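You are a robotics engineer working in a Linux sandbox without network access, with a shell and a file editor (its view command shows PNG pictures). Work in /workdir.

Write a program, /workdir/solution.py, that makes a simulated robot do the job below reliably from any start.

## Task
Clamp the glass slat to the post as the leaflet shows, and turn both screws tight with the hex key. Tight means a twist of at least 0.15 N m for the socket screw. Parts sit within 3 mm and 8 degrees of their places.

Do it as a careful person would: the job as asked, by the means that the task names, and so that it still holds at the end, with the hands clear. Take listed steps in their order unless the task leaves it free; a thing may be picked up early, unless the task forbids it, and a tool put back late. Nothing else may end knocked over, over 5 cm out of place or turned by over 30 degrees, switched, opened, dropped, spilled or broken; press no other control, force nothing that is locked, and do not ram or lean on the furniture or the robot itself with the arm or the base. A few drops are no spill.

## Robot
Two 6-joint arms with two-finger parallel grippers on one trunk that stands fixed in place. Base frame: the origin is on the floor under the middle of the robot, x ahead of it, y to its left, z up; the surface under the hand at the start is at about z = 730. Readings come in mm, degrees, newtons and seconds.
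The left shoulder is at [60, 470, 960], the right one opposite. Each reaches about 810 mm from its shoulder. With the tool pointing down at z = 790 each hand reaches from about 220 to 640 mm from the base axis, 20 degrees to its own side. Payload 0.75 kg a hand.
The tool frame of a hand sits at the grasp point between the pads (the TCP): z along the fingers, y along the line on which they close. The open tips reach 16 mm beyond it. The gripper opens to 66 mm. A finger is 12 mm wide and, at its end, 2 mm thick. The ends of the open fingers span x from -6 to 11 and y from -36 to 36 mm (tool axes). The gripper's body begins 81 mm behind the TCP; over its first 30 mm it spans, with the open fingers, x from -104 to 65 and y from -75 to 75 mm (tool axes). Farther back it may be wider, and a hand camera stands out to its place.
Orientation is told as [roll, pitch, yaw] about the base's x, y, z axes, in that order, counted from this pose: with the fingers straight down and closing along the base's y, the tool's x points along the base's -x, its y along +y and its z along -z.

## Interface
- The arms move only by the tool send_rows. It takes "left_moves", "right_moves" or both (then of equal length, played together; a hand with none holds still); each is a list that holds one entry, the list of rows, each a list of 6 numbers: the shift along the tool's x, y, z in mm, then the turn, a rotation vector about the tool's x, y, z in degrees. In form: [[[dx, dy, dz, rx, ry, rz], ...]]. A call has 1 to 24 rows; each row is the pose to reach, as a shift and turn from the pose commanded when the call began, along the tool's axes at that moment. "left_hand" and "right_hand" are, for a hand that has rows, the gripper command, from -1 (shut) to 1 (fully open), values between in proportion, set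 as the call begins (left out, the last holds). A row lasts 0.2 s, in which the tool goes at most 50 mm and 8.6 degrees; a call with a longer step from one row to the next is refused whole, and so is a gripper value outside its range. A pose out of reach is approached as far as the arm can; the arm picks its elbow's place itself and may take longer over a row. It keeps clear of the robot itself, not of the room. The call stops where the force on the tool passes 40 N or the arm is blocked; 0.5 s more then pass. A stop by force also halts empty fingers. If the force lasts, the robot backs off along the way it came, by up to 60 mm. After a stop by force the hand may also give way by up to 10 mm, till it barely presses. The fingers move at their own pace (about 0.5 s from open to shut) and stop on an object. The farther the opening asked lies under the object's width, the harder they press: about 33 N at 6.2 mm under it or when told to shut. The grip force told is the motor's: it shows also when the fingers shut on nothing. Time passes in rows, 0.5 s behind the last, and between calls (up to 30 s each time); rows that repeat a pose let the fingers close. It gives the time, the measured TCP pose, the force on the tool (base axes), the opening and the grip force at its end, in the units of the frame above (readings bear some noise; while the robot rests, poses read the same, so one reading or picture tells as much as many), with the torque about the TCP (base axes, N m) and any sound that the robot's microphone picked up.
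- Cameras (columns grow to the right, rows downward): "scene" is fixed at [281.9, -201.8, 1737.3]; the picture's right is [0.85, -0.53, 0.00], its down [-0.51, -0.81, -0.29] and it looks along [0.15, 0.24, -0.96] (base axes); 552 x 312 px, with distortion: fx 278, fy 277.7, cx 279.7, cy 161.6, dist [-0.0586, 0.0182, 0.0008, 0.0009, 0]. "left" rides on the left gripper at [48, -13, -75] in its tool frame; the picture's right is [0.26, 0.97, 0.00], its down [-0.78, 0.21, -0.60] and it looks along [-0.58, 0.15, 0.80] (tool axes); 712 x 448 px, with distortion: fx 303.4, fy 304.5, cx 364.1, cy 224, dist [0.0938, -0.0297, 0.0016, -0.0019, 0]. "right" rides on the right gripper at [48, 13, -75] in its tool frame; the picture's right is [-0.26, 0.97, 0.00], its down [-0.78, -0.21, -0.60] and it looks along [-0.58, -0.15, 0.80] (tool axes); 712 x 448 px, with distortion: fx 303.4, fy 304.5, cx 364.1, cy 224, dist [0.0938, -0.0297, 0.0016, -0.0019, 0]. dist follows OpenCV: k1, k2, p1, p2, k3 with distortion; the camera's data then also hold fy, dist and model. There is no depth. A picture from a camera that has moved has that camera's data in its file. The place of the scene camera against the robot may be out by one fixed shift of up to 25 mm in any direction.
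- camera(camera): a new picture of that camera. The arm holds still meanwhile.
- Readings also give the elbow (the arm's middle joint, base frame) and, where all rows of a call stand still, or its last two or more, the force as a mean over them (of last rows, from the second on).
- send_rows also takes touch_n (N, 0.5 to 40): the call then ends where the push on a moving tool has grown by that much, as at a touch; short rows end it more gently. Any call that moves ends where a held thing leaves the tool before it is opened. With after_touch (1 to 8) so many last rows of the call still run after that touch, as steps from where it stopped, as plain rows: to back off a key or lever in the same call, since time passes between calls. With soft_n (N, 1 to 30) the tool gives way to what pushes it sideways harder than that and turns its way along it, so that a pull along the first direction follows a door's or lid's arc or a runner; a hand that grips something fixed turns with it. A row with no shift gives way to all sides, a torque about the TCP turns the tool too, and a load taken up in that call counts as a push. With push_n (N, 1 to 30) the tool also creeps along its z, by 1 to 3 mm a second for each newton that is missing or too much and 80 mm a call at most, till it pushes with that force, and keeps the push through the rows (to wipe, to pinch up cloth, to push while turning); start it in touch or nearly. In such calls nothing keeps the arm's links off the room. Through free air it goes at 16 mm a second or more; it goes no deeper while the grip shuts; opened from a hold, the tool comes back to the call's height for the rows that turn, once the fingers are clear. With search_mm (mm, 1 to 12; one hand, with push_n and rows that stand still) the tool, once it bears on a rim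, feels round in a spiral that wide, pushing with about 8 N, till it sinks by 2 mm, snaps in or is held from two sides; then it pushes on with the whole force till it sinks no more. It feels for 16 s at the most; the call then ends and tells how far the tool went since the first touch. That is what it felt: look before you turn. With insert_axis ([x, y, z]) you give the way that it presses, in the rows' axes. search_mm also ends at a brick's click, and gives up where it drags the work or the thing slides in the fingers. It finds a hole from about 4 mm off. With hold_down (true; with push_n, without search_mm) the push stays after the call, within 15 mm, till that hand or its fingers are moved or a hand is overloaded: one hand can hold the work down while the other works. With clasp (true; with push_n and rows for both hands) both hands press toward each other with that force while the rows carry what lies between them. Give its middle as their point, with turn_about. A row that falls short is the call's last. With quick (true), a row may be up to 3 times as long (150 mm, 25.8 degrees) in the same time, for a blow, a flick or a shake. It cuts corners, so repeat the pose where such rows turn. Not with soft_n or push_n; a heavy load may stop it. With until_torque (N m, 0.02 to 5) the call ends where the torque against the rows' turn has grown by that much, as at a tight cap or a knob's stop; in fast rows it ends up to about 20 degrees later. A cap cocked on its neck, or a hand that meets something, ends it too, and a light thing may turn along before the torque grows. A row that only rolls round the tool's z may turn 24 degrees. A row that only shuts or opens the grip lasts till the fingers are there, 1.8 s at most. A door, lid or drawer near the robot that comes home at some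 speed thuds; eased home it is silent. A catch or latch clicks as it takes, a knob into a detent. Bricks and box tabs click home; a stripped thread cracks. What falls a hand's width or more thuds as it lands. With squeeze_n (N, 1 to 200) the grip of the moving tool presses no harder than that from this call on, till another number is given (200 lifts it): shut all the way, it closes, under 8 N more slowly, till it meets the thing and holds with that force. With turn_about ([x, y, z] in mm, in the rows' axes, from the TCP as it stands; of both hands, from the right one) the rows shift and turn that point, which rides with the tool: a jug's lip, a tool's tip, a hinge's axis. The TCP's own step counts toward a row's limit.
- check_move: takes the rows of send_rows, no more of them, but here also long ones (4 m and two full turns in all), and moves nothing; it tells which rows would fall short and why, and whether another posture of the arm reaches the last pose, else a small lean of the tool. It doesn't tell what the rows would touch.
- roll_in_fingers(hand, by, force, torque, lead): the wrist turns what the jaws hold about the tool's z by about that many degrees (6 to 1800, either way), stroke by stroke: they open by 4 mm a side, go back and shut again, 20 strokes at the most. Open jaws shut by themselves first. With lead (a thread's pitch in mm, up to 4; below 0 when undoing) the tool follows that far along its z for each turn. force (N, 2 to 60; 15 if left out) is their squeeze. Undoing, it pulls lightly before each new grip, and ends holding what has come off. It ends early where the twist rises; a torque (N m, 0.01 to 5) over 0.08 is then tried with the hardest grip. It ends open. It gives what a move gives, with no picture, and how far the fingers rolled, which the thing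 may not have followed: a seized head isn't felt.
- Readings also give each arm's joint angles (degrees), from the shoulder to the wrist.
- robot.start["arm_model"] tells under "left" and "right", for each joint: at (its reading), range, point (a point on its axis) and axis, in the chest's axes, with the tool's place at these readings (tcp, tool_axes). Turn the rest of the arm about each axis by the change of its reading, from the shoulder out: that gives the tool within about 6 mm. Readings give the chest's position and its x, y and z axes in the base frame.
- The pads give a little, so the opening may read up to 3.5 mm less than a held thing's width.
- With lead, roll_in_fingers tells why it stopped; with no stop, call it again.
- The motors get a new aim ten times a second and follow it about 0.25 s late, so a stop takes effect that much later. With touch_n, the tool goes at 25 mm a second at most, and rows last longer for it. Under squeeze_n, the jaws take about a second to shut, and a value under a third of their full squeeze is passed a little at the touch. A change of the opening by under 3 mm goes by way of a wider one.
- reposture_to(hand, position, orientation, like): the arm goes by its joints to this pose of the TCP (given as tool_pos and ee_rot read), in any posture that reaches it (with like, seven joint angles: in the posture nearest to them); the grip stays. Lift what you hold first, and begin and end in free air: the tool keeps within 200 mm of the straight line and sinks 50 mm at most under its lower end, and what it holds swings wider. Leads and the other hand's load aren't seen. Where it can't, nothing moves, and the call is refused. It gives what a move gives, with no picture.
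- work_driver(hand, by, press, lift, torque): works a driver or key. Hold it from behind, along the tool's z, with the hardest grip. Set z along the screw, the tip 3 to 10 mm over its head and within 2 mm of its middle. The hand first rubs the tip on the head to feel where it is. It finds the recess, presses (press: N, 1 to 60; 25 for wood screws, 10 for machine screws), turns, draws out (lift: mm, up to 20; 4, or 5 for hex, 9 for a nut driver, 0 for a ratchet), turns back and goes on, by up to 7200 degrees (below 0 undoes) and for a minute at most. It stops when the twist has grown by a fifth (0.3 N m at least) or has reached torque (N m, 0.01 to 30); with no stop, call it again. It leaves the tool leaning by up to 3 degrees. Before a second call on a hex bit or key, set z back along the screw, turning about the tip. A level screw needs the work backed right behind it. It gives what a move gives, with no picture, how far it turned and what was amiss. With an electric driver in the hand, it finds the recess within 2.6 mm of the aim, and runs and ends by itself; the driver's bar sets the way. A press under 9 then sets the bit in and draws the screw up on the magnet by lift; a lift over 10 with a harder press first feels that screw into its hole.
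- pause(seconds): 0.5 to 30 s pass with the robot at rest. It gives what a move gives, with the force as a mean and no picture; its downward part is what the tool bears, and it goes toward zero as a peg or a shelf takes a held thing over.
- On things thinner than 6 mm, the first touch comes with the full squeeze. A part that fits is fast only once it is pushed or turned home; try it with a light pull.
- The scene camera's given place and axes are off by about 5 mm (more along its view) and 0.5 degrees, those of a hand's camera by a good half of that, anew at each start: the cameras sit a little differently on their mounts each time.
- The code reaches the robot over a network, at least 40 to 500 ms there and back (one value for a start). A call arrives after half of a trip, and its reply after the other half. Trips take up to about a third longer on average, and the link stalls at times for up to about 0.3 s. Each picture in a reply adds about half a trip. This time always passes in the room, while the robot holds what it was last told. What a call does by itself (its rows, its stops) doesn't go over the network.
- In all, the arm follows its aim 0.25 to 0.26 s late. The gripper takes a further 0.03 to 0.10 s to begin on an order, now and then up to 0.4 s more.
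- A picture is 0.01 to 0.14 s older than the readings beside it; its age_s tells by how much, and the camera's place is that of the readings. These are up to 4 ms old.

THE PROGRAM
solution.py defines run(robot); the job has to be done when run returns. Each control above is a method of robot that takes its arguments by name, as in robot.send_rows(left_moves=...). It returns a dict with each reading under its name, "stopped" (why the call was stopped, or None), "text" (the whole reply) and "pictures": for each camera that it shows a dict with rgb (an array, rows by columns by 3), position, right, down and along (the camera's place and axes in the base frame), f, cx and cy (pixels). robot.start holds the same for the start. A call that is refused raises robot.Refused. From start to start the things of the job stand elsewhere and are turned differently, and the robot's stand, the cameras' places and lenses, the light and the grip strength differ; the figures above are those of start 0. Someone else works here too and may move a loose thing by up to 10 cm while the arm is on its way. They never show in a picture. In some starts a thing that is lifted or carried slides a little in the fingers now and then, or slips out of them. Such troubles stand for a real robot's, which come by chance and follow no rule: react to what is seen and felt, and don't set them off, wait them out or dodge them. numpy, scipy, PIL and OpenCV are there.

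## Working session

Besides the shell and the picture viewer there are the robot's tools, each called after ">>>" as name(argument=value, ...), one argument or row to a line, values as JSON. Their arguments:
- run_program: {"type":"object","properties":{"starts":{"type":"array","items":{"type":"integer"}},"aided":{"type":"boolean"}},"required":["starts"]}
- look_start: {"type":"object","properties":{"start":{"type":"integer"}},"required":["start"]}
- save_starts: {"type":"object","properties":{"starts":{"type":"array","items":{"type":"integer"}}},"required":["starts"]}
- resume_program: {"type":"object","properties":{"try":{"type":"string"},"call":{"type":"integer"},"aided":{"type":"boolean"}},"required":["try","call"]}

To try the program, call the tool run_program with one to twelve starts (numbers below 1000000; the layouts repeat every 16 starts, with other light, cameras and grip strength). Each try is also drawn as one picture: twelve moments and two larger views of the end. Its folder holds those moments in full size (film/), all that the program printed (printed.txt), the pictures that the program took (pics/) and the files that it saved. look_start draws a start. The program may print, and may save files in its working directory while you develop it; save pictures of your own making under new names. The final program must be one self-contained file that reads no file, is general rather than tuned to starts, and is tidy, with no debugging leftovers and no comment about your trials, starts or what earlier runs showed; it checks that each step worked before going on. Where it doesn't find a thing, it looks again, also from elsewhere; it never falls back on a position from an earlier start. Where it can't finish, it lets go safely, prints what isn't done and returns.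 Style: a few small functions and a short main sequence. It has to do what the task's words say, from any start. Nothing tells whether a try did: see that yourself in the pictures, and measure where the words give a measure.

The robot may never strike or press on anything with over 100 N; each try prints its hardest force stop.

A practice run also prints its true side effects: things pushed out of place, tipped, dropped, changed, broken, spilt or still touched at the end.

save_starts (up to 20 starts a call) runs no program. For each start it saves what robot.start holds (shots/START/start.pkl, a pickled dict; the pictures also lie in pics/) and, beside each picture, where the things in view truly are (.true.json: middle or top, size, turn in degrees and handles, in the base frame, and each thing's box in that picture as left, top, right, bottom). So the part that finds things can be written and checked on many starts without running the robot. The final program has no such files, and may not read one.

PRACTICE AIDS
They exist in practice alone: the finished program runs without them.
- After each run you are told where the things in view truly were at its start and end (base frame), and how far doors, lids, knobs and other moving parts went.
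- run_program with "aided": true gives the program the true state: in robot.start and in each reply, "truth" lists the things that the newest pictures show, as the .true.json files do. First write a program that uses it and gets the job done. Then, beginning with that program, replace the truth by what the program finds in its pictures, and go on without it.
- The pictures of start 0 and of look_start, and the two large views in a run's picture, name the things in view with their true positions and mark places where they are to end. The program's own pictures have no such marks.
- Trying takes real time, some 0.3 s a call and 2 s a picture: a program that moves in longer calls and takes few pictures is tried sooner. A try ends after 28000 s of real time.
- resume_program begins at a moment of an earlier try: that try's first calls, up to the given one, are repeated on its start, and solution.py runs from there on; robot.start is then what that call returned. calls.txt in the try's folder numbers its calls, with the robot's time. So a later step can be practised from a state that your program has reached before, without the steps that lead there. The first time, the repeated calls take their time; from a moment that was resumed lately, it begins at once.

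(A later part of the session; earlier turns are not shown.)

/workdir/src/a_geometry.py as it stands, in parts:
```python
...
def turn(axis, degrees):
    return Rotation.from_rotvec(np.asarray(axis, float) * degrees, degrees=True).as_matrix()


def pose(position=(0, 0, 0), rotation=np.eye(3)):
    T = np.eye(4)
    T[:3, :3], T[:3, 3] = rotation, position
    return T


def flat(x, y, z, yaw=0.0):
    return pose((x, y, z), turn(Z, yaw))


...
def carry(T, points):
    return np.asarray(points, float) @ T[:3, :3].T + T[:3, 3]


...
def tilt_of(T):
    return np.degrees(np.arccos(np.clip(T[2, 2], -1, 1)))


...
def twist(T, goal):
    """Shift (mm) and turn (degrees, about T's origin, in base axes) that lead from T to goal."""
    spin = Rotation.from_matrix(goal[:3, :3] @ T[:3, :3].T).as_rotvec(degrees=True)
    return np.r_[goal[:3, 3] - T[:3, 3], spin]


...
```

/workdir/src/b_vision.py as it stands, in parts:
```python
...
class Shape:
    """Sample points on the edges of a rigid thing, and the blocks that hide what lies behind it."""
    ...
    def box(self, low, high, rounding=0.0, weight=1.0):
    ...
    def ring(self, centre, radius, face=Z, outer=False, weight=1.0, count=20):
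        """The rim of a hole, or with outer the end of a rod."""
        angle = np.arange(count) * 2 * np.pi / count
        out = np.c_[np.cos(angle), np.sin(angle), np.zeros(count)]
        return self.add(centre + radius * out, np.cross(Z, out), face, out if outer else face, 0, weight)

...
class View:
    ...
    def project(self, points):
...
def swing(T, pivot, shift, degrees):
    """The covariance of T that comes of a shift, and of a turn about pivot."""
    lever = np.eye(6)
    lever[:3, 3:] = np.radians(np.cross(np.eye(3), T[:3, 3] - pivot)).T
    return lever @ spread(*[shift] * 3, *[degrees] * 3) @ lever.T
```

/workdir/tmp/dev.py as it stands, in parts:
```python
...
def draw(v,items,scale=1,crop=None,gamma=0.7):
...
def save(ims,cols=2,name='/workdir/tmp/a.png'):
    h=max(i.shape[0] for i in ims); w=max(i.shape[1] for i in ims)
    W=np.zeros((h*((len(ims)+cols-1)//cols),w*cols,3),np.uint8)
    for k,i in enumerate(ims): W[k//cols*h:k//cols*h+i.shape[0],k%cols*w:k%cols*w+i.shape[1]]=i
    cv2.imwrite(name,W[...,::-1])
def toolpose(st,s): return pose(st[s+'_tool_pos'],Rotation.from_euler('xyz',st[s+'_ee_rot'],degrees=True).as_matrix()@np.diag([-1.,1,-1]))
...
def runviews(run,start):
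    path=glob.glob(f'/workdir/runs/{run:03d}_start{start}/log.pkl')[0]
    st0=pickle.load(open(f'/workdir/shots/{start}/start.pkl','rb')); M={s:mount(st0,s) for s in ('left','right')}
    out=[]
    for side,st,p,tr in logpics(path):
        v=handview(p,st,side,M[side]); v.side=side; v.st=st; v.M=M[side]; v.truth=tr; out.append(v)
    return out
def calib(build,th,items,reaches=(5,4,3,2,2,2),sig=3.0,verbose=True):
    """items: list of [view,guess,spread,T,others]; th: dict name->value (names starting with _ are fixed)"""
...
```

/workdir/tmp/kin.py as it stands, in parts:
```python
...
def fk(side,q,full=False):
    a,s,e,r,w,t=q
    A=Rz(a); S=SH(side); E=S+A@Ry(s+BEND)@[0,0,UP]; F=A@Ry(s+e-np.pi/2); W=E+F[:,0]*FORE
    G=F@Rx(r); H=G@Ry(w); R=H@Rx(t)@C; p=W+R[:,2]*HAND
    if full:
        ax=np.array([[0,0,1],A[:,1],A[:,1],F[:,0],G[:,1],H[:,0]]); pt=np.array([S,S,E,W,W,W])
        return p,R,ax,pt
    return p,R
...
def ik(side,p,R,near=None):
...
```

```bash
cd /workdir/tmp; cat > armfit.py <<'E'
from dev import *
import kin
from scipy.optimize import least_squares
def model(side,q,x):
    p,R=kin.fk(side,q+np.radians(x[:6])); return pose(p+x[6:9],R)
def fitarm(s,side):
    D=pickle.load(open('/workdir/tmp/armerr.pkl','rb'))
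    d=[(kin.ik(side,A[:3,3],A[:3,:3]),B) for s_,sd,A,B,q in D if s_==s and sd==side and q>0.72]
    def f(x): return np.r_[np.concatenate([twist(model(side,q,x),B)*[1,1,1,4,4,4] for q,B in d]),x*np.array([.4,.4,.4,.1,.1,.1,.04,.04,.04])]
    r=least_squares(f,np.zeros(9),loss='soft_l1'); e=np.array([twist(model(side,q,r.x),B) for q,B in d])
    return r.x,e.std(0)
def trueviews(run,start):
    V=runviews(run,start); x={s:fitarm(start,s)[0] for s in ('left','right')}
    for v in V:
        A=toolpose(v.st,v.side); j=np.radians(np.array(v.st[v.side+'_joint angles'])[[0,1,3,4,5,6]]); q=kin.ik(v.side,A[:3,3],A[:3,:3],j)
        v.camera=model(v.side,q,x[v.side])@v.M
    return V
if __name__=='__main__':
    for s in (0,3,15):
        for side in ('left','right'):
            x,e=fitarm(s,side); print(s,side,x.round(1),e.round(2))
E
python3 armfit.py
cat > calpost.py <<'E'
from armfit import *
V=trueviews(5,0)
def build(t):
    S=Shape(3).box((-20,-115,0),(20,115,40),t['r'])
    for sg in (-1,1):
        y=sg*t['c']; w=t['w']
        S.box((-t['h'],y-w,t['z0']),(-20,y+w,t['hz']),0.3).box((-t['l'],y-w,t['z0']),(-t['h'],y+w,t['jz']),0.3)
        S.ring(np.array([-t['sx'],y,t['hz']]),t['sr']).ring(np.array([-t['px'],y,t['jz']]),t['pr'])
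    return S
th=dict(r=2,c=62,w=22,h=44,l=78,z0=0,hz=17,jz=10,sx=32,sr=4.2,px=61,pr=4.5)
G=flat(381,10,742); items=[]
for i in (2,3,4,9,10):
    v=V[i]; C=swing(G,v.camera[:3,3],1.5,.4); items.append([v,G,C,G,()])
th=calib(build,th,items,reaches=(8,6,5,4,3,2,2,2))
S=build(th)
for it in items: print(twist(G,it[3]))
save([draw(items[0][0],[(S,items[0][3])],3,(250,10,550,230),.5),draw(items[1][0],[(S,items[1][3])],3,(150,10,450,230),.5),draw(items[2][0],[(S,items[2][3])],3,(150,0,450,220),.5),draw(items[3][0],[(S,items[3][3])],3,(150,220,450,440),.5)])
E
python3 calpost.py
```

```text
0 left [-0.6 -0.   0.2  1.6  1.6 -2.   7.1 -0.2 -0.2] [0.24 0.3  0.21 0.08 0.07 0.04]
0 right [-0.   0.1 -0.1 -0.2 -1.2  1.4 -4.3  0.4  0.1] [0.21 0.16 0.18 0.06 0.06 0.05]
3 left [-0.5 -0.   0.2  3.  -0.2 -0.3 -2.7 -5.2 -1.4] [0.39 0.45 0.63 0.09 0.09 0.13]
3 right [-0.2  0.3 -0.4  0.6 -2.3  2.7 -8.8 -1.1  0.7] [0.25 0.11 0.22 0.07 0.06 0.09]
15 left [-0.5  0.5 -1.3  3.8  4.   4.1  5.2 -5.1 -5.4] [0.23 1.15 0.28 0.21 0.16 0.16]
15 right [-0.2 -0.3  0.8  2.4  1.9  1.6  8.2 -3.2  6.8] [0.7  1.6  0.57 0.16 0.09 0.2 ]
{'r': 1.88, 'c': 62.1, 'w': 21.78, 'h': 45.7, 'l': 77.87, 'z0': -0.02, 'hz': 19.98, 'jz': 9.89, 'sx': 33.42, 'sr': 4.05, 'px': 62.17, 'pr': 4.26} median 0.263 sd [0.17 0.07 0.05 0.08 0.11 0.18 0.13 0.18 0.12 0.08 0.12 0.07]
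[-0.04  0.64 -0.39  0.22  0.21  0.09]
[ 0.28  0.55 -0.16  0.03 -0.    0.03]
[ 0.56  0.49  0.11  0.   -0.14 -0.  ]
[ 0.52  1.04 -0.56  0.12 -0.02 -0.17]
[ 0.06  1.45 -0.78  0.05 -0.11 -0.19]
```

View /workdir/tmp/a.png

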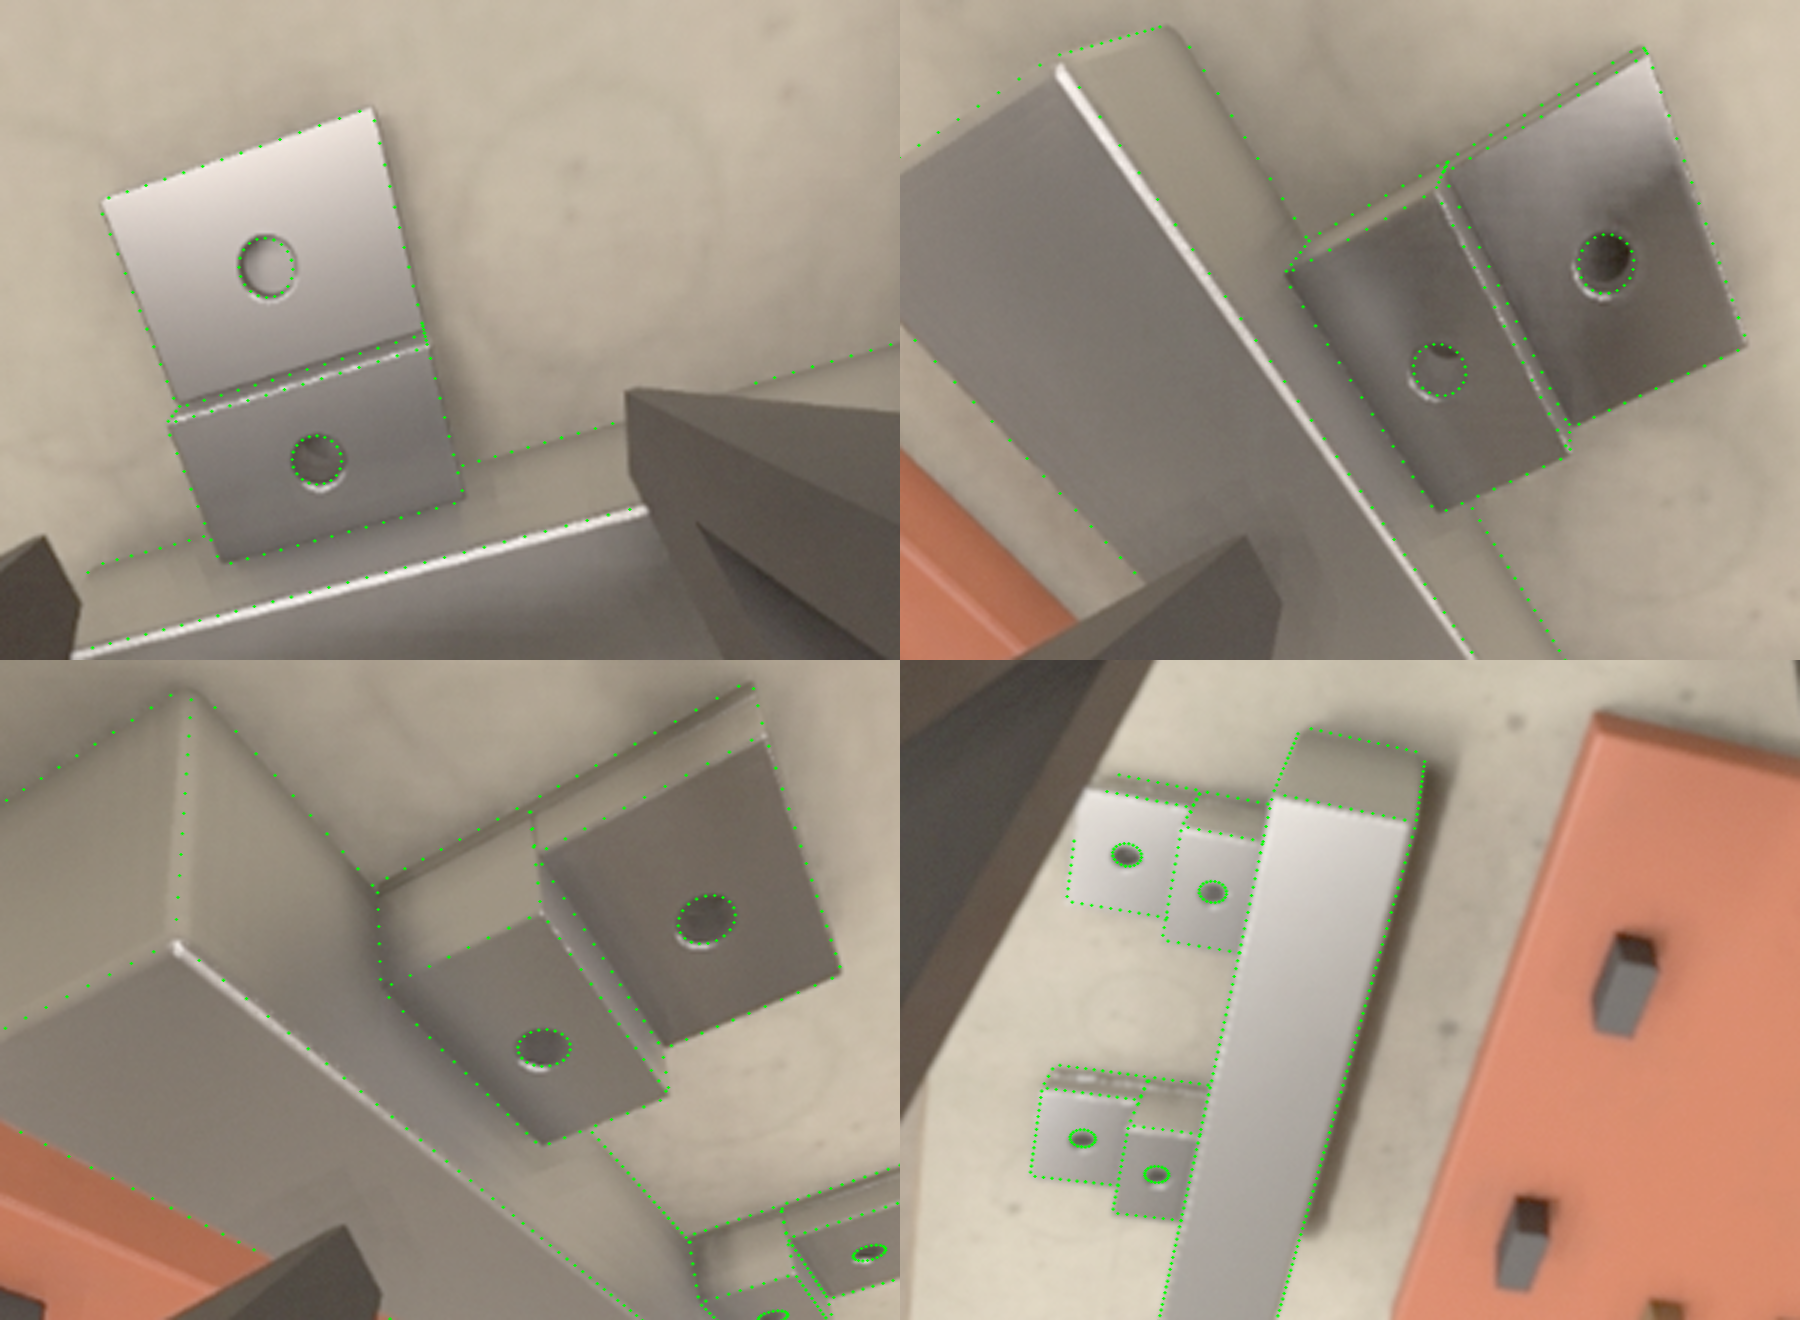

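```bash
cd /workdir/tmp; cat > calparts.py <<'E'
from armfit import *
V=trueviews(5,0); ims=[]
def crop(v,S,T,r=90,k=3,oth=()):
    c=v.project(T[:3,3]).astype(int); x0=int(np.clip(c[0]-r,0,712-2*r)); y0=int(np.clip(c[1]-r,0,448-2*r))
    return draw(v,[(S,T)],k,(x0,y0,x0+2*r,y0+2*r),.5)
# cover: origin under the screw hole, heel toward +x
def cover(t):
    S=Shape(2.5).box((-t['h'],-22,0),(t['e'],22,20),0.3).box((t['e']-t['l'],-22,t['jz']),(-t['h'],22,20),0.3)
    S.box((-t['r0'],-t['rw'],t['rz']),(-t['r1'],t['rw'],t['jz']),0.1)
    S.ring(np.array([0,0,20]),t['sr'])
    return S
th=dict(h=12.5,e=12,l=57,jz=9,r0=44,r1=14,rw=20,rz=5,sr=4.7)
items=[]
for c,yaw,idx in (((495,374),139,(13,14,15,16,17,18,11,12)),((405,393),-45,(11,12,17,18))):
  for i in idx:
    v=V[i]; G=flat(*c,751,yaw+90)@pose((0,0,0),turn(Y,-7))@pose((16.5,0,-10)); C=swing(G,G[:3,3],2,1.5)
    T,q=v.fit(cover(th),G,C); print(i,round(q,2),twist(G,T)); items.append([v,G,C,T,()])
th=calib(cover,th,items,reaches=(6,5,4,3,2,2,2))
for it in items: ims.append(crop(it[0],cover(th),it[3],80,3)); print(it[3][:3,3],tilt_of(it[3]))
save(ims,4)
E
python3 calparts.py
```

```text
13 0.65 [ 1.65  0.36 -3.08  0.83 -1.44  0.36]
14 0.68 [ 0.01 -1.38 -0.28 -0.23  0.71  0.15]
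15 0.54 [ 0.03 -0.25 -0.78  0.05  1.16  0.14]
16 0.69 [ 0.53 -1.16 -0.77 -0.87  0.59  0.2 ]
17 0.54 [ 0.03 -0.16 -1.74 -0.16  0.84  0.04]
18 0.56 [ 1.22 -1.18 -1.39 -0.41  0.71  0.33]
11 0.39 [-0.29 -1.26 -0.28  0.41  0.11  0.64]
12 0.54 [ 1.39 -1.05 -1.18 -0.2   1.06  0.16]
11 0.74 [ 1.25  0.65 -2.05 -0.08  0.33  0.39]
12 0.67 [ 0.77 -0.46 -1.1  -0.29  0.21  0.15]
17 0.56 [ 0.31 -0.02 -1.87  0.97  0.55  1.01]
18 0.81 [ 1.07 -0.64 -1.61 -0.25  0.08  0.15]
{'h': 12.84, 'e': 11.85, 'l': 57.24, 'jz': 9.49, 'r0': 44.99, 'r1': 14.08, 'rw': 20.09, 'rz': 4.87, 'sr': 4.36} median 0.201 sd [0.11 0.1  0.17 0.11 0.2  0.33 0.14 0.19 0.06]
[485.03 360.88 739.53] 5.407857750834173
[483.95 359.15 742.3 ] 7.6211157650404155
[483.88 359.91 741.78] 7.612427454743525
[483.86 359.49 742.28] 8.14788405251646
[484.13 359.99 740.92] 7.601475255636568
[484.8  359.5  741.54] 7.842473995946207
[483.18 359.4  742.75] 6.986593526040944
[484.96 359.61 741.76] 7.87452988759053
[418.59 405.91 741.18] 5.8417293058033
[418.4  405.13 741.97] 6.458239531989814
[416.6  406.17 742.18] 7.362528975953827
[418.69 405.03 741.39] 6.524325102532316
```

View /workdir/tmp/a.png

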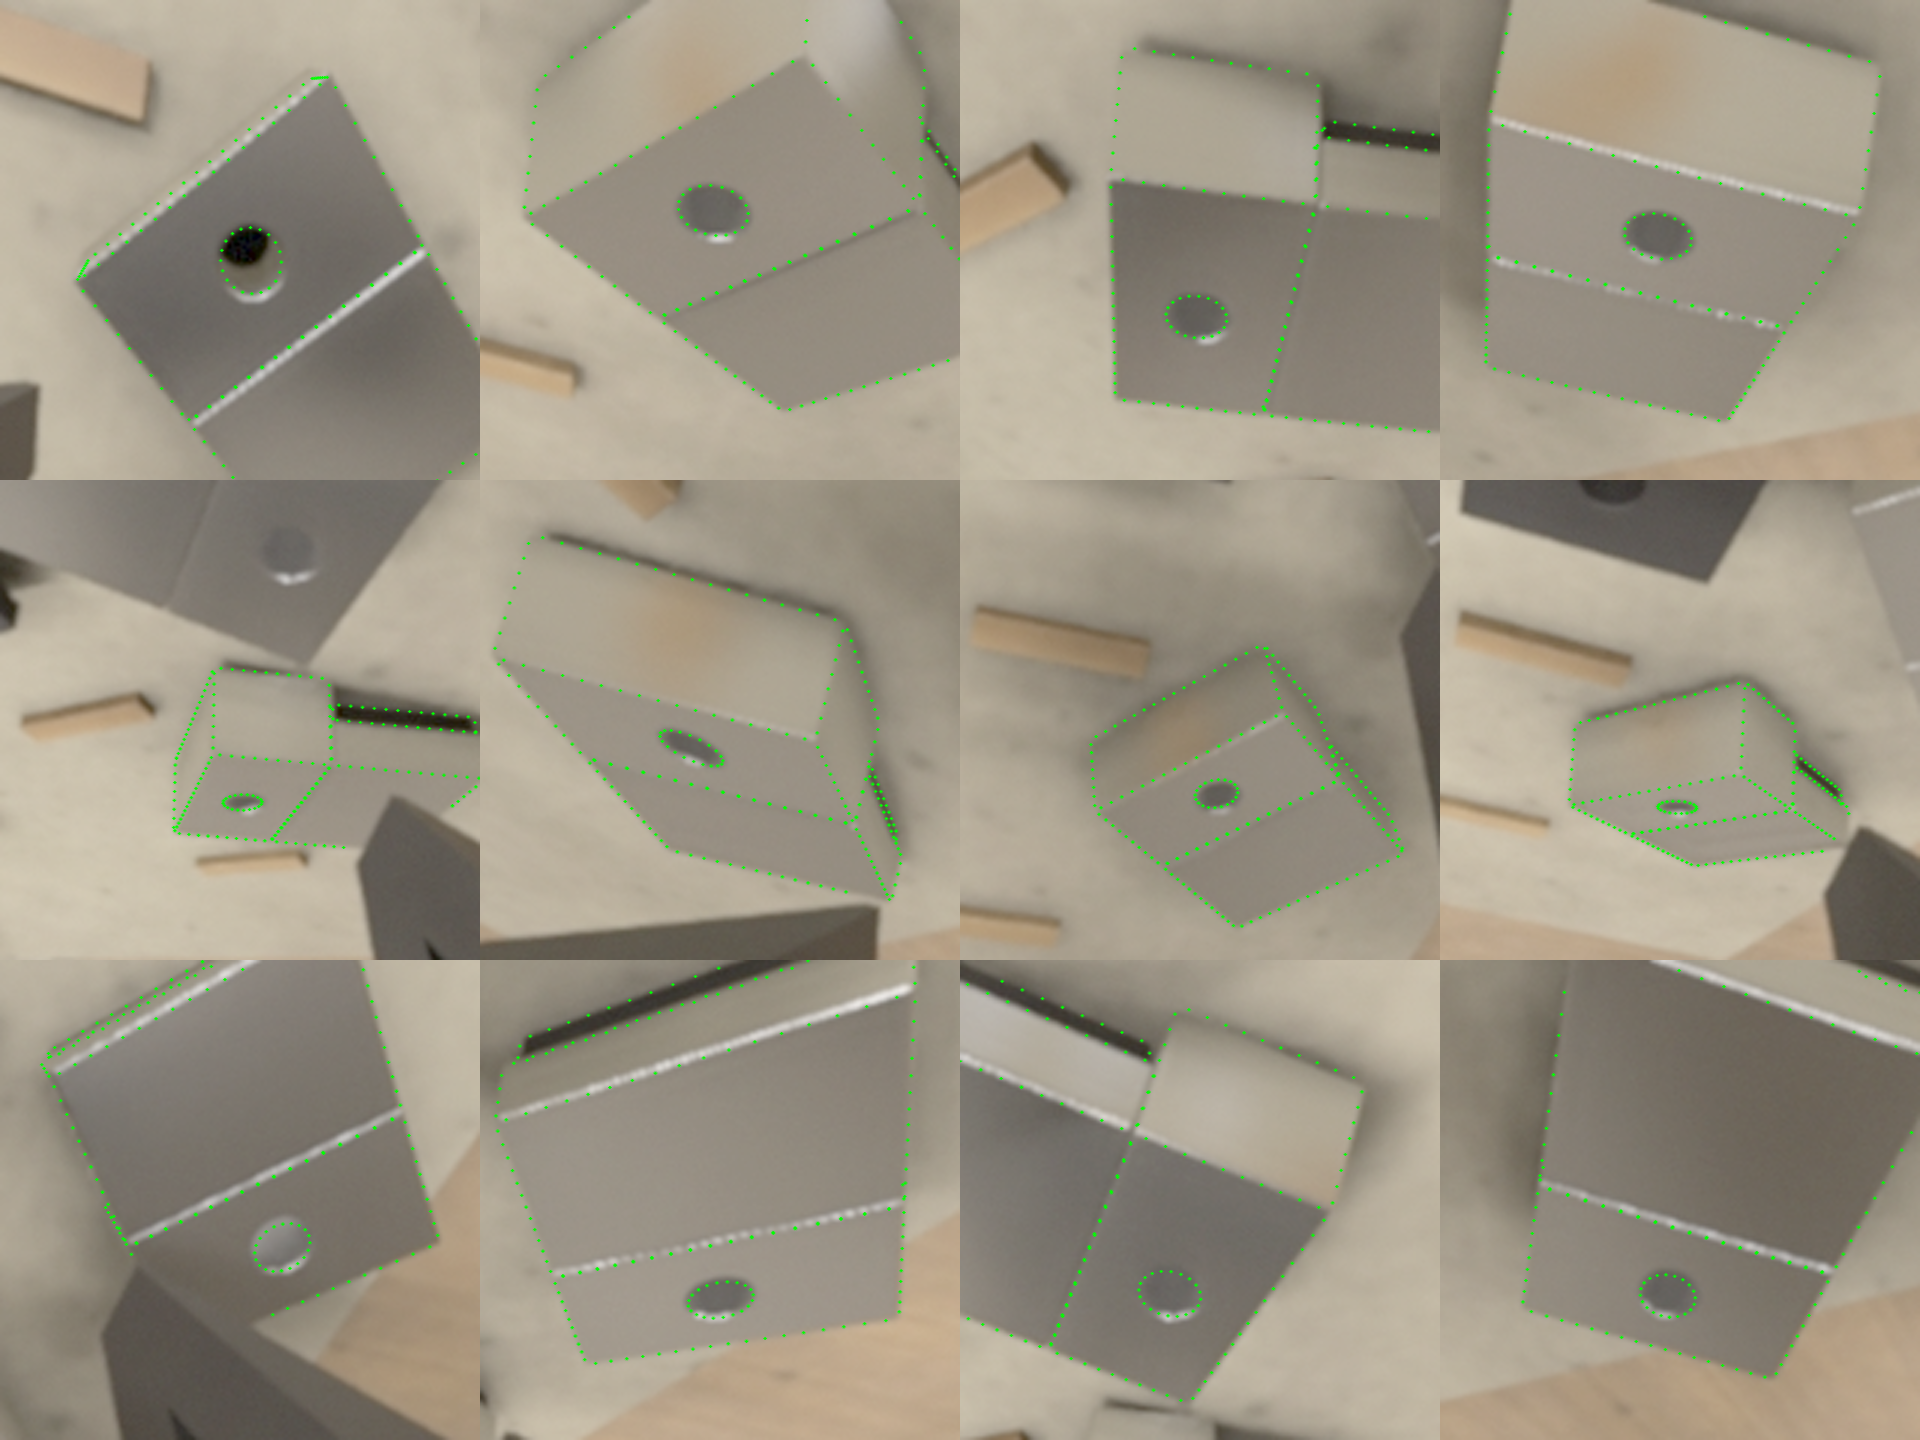

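```bash
cd /workdir/tmp; cat > calparts2.py <<'E'
from armfit import *
V=trueviews(5,0); ims=[]
def crop(v,S,T,r=90,k=3,c=None):
    c=v.project(T[:3,3] if c is None else carry(T,c)).astype(int); x0=int(np.clip(c[0]-r,0,712-2*r)); y0=int(np.clip(c[1]-r,0,448-2*r))
    return draw(v,[(S,T)],k,(x0,y0,x0+2*r,y0+2*r),.5)
def do(build,th,obs,r,k,c=None,sh=1.5,dg=.3,show=9):
    items=[]
    for G,idx in obs:
        for i in idx:
            v=V[i]; C=swing(G,G[:3,3],sh,dg); T,q=v.fit(build(th),G,C); items.append([v,G,C,T,()])
    th=calib(build,th,items,reaches=(6,5,4,3,2,2,2))
    for it in items[:show]: ims.append(crop(it[0],build(th),it[3],r,k,c)); print('  ',twist(it[1],it[3]))
def pad(t): return Shape(2.5).box((-15,-20,0),(15,20,6),0.1).ring(np.array([0,0,6]),t['r'])
do(pad,dict(r=5),[(flat(408,325,750),(11,12,17))],40,6,show=2)
def glass(t):
    S=Shape(4).box((-29,-105,0),(29,105,8),0.1)
    for sg in (-1,1): S.ring(np.array([t['x'],sg*t['y'],8]),t['r'],weight=3)
    return S
do(glass,dict(x=13,y=62,r=6),[(flat(408,225,754,90),(9,10))],60,4,c=(13,62,8))
def pin(t): return Shape(1.5).rod(0,0,1,24,t['r']).ring(np.array([0,0,25]),t['c'],outer=True)
do(pin,dict(r=4,c=3.2),[(flat(373,-194,742),(5,6))],30,8)
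def screw(t): return Shape(1.5).rod(0,0,1,20,t['r']).rod(0,0,t['h'],34,t['R']).ring(np.array([0,0,34]),t['R'],outer=True).ring(np.array([0,0,t['h']]),t['R'],-Z,outer=True)
do(screw,dict(r=4,R=6.5,h=26),[(flat(420,-183,742),(6,5)),(flat(412,-358,742),(7,))],40,6)
def key(t): return Shape(2.5).box((-9,-38,t['z']),(9,38,108),t['rr']).rod(0,0,48,88,t['r']).box((-t['s'],-t['s'],0),(t['s'],t['s'],t['sz']),.3)
do(key,dict(z=92,rr=4,r=3.3,s=14,sz=45),[(flat(523,-240,742),(8,6,5))],120,2,c=(0,0,55))
save(ims,4)
E
python3 calparts2.py
```

```text
{'r': 4.64} median 0.202 sd [0.09]
   [ 0.73  0.16 -2.54  0.    0.03  0.  ]
   [ 0.39 -0.36 -2.   -0.03 -0.06 -0.01]
{'x': 14.48, 'y': 62.35, 'r': 4.97} median 0.28 sd [0.1  0.11 0.06]
   [ 0.91  0.48 -0.04  0.01  0.05  0.  ]
   [ 0.08 -0.11 -1.36  0.11 -0.13  0.07]
{'r': 3.79, 'c': 2.86} median 0.319 sd [0.08 0.09]
   [ 0.37  0.43  0.16 -0.03  0.02 -0.  ]
   [ 0.34  0.71 -0.44  0.06 -0.01  0.  ]
{'r': 3.91, 'R': 6.33, 'h': 26.57} median 0.119 sd [0.07 0.07 0.32]
   [-0.19  0.7  -0.72 -0.07 -0.02  0.  ]
   [-0.15  0.61 -0.3  -0.06 -0.01  0.  ]
   [-0.26  0.2   0.21 -0.01  0.   -0.  ]
{'z': 89.25, 'rr': 3.94, 'r': 3.15, 's': 16.34, 'sz': 44.57} median 0.26 sd [0.31 0.81 0.1  0.12 0.18]
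   [ 0.07 -1.65 -1.53  0.07 -0.07 -0.01]
   [-0.63 -1.2  -0.89  0.11 -0.04  0.01]
   [-0.72 -1.07 -0.62  0.07 -0.09 -0.01]
```

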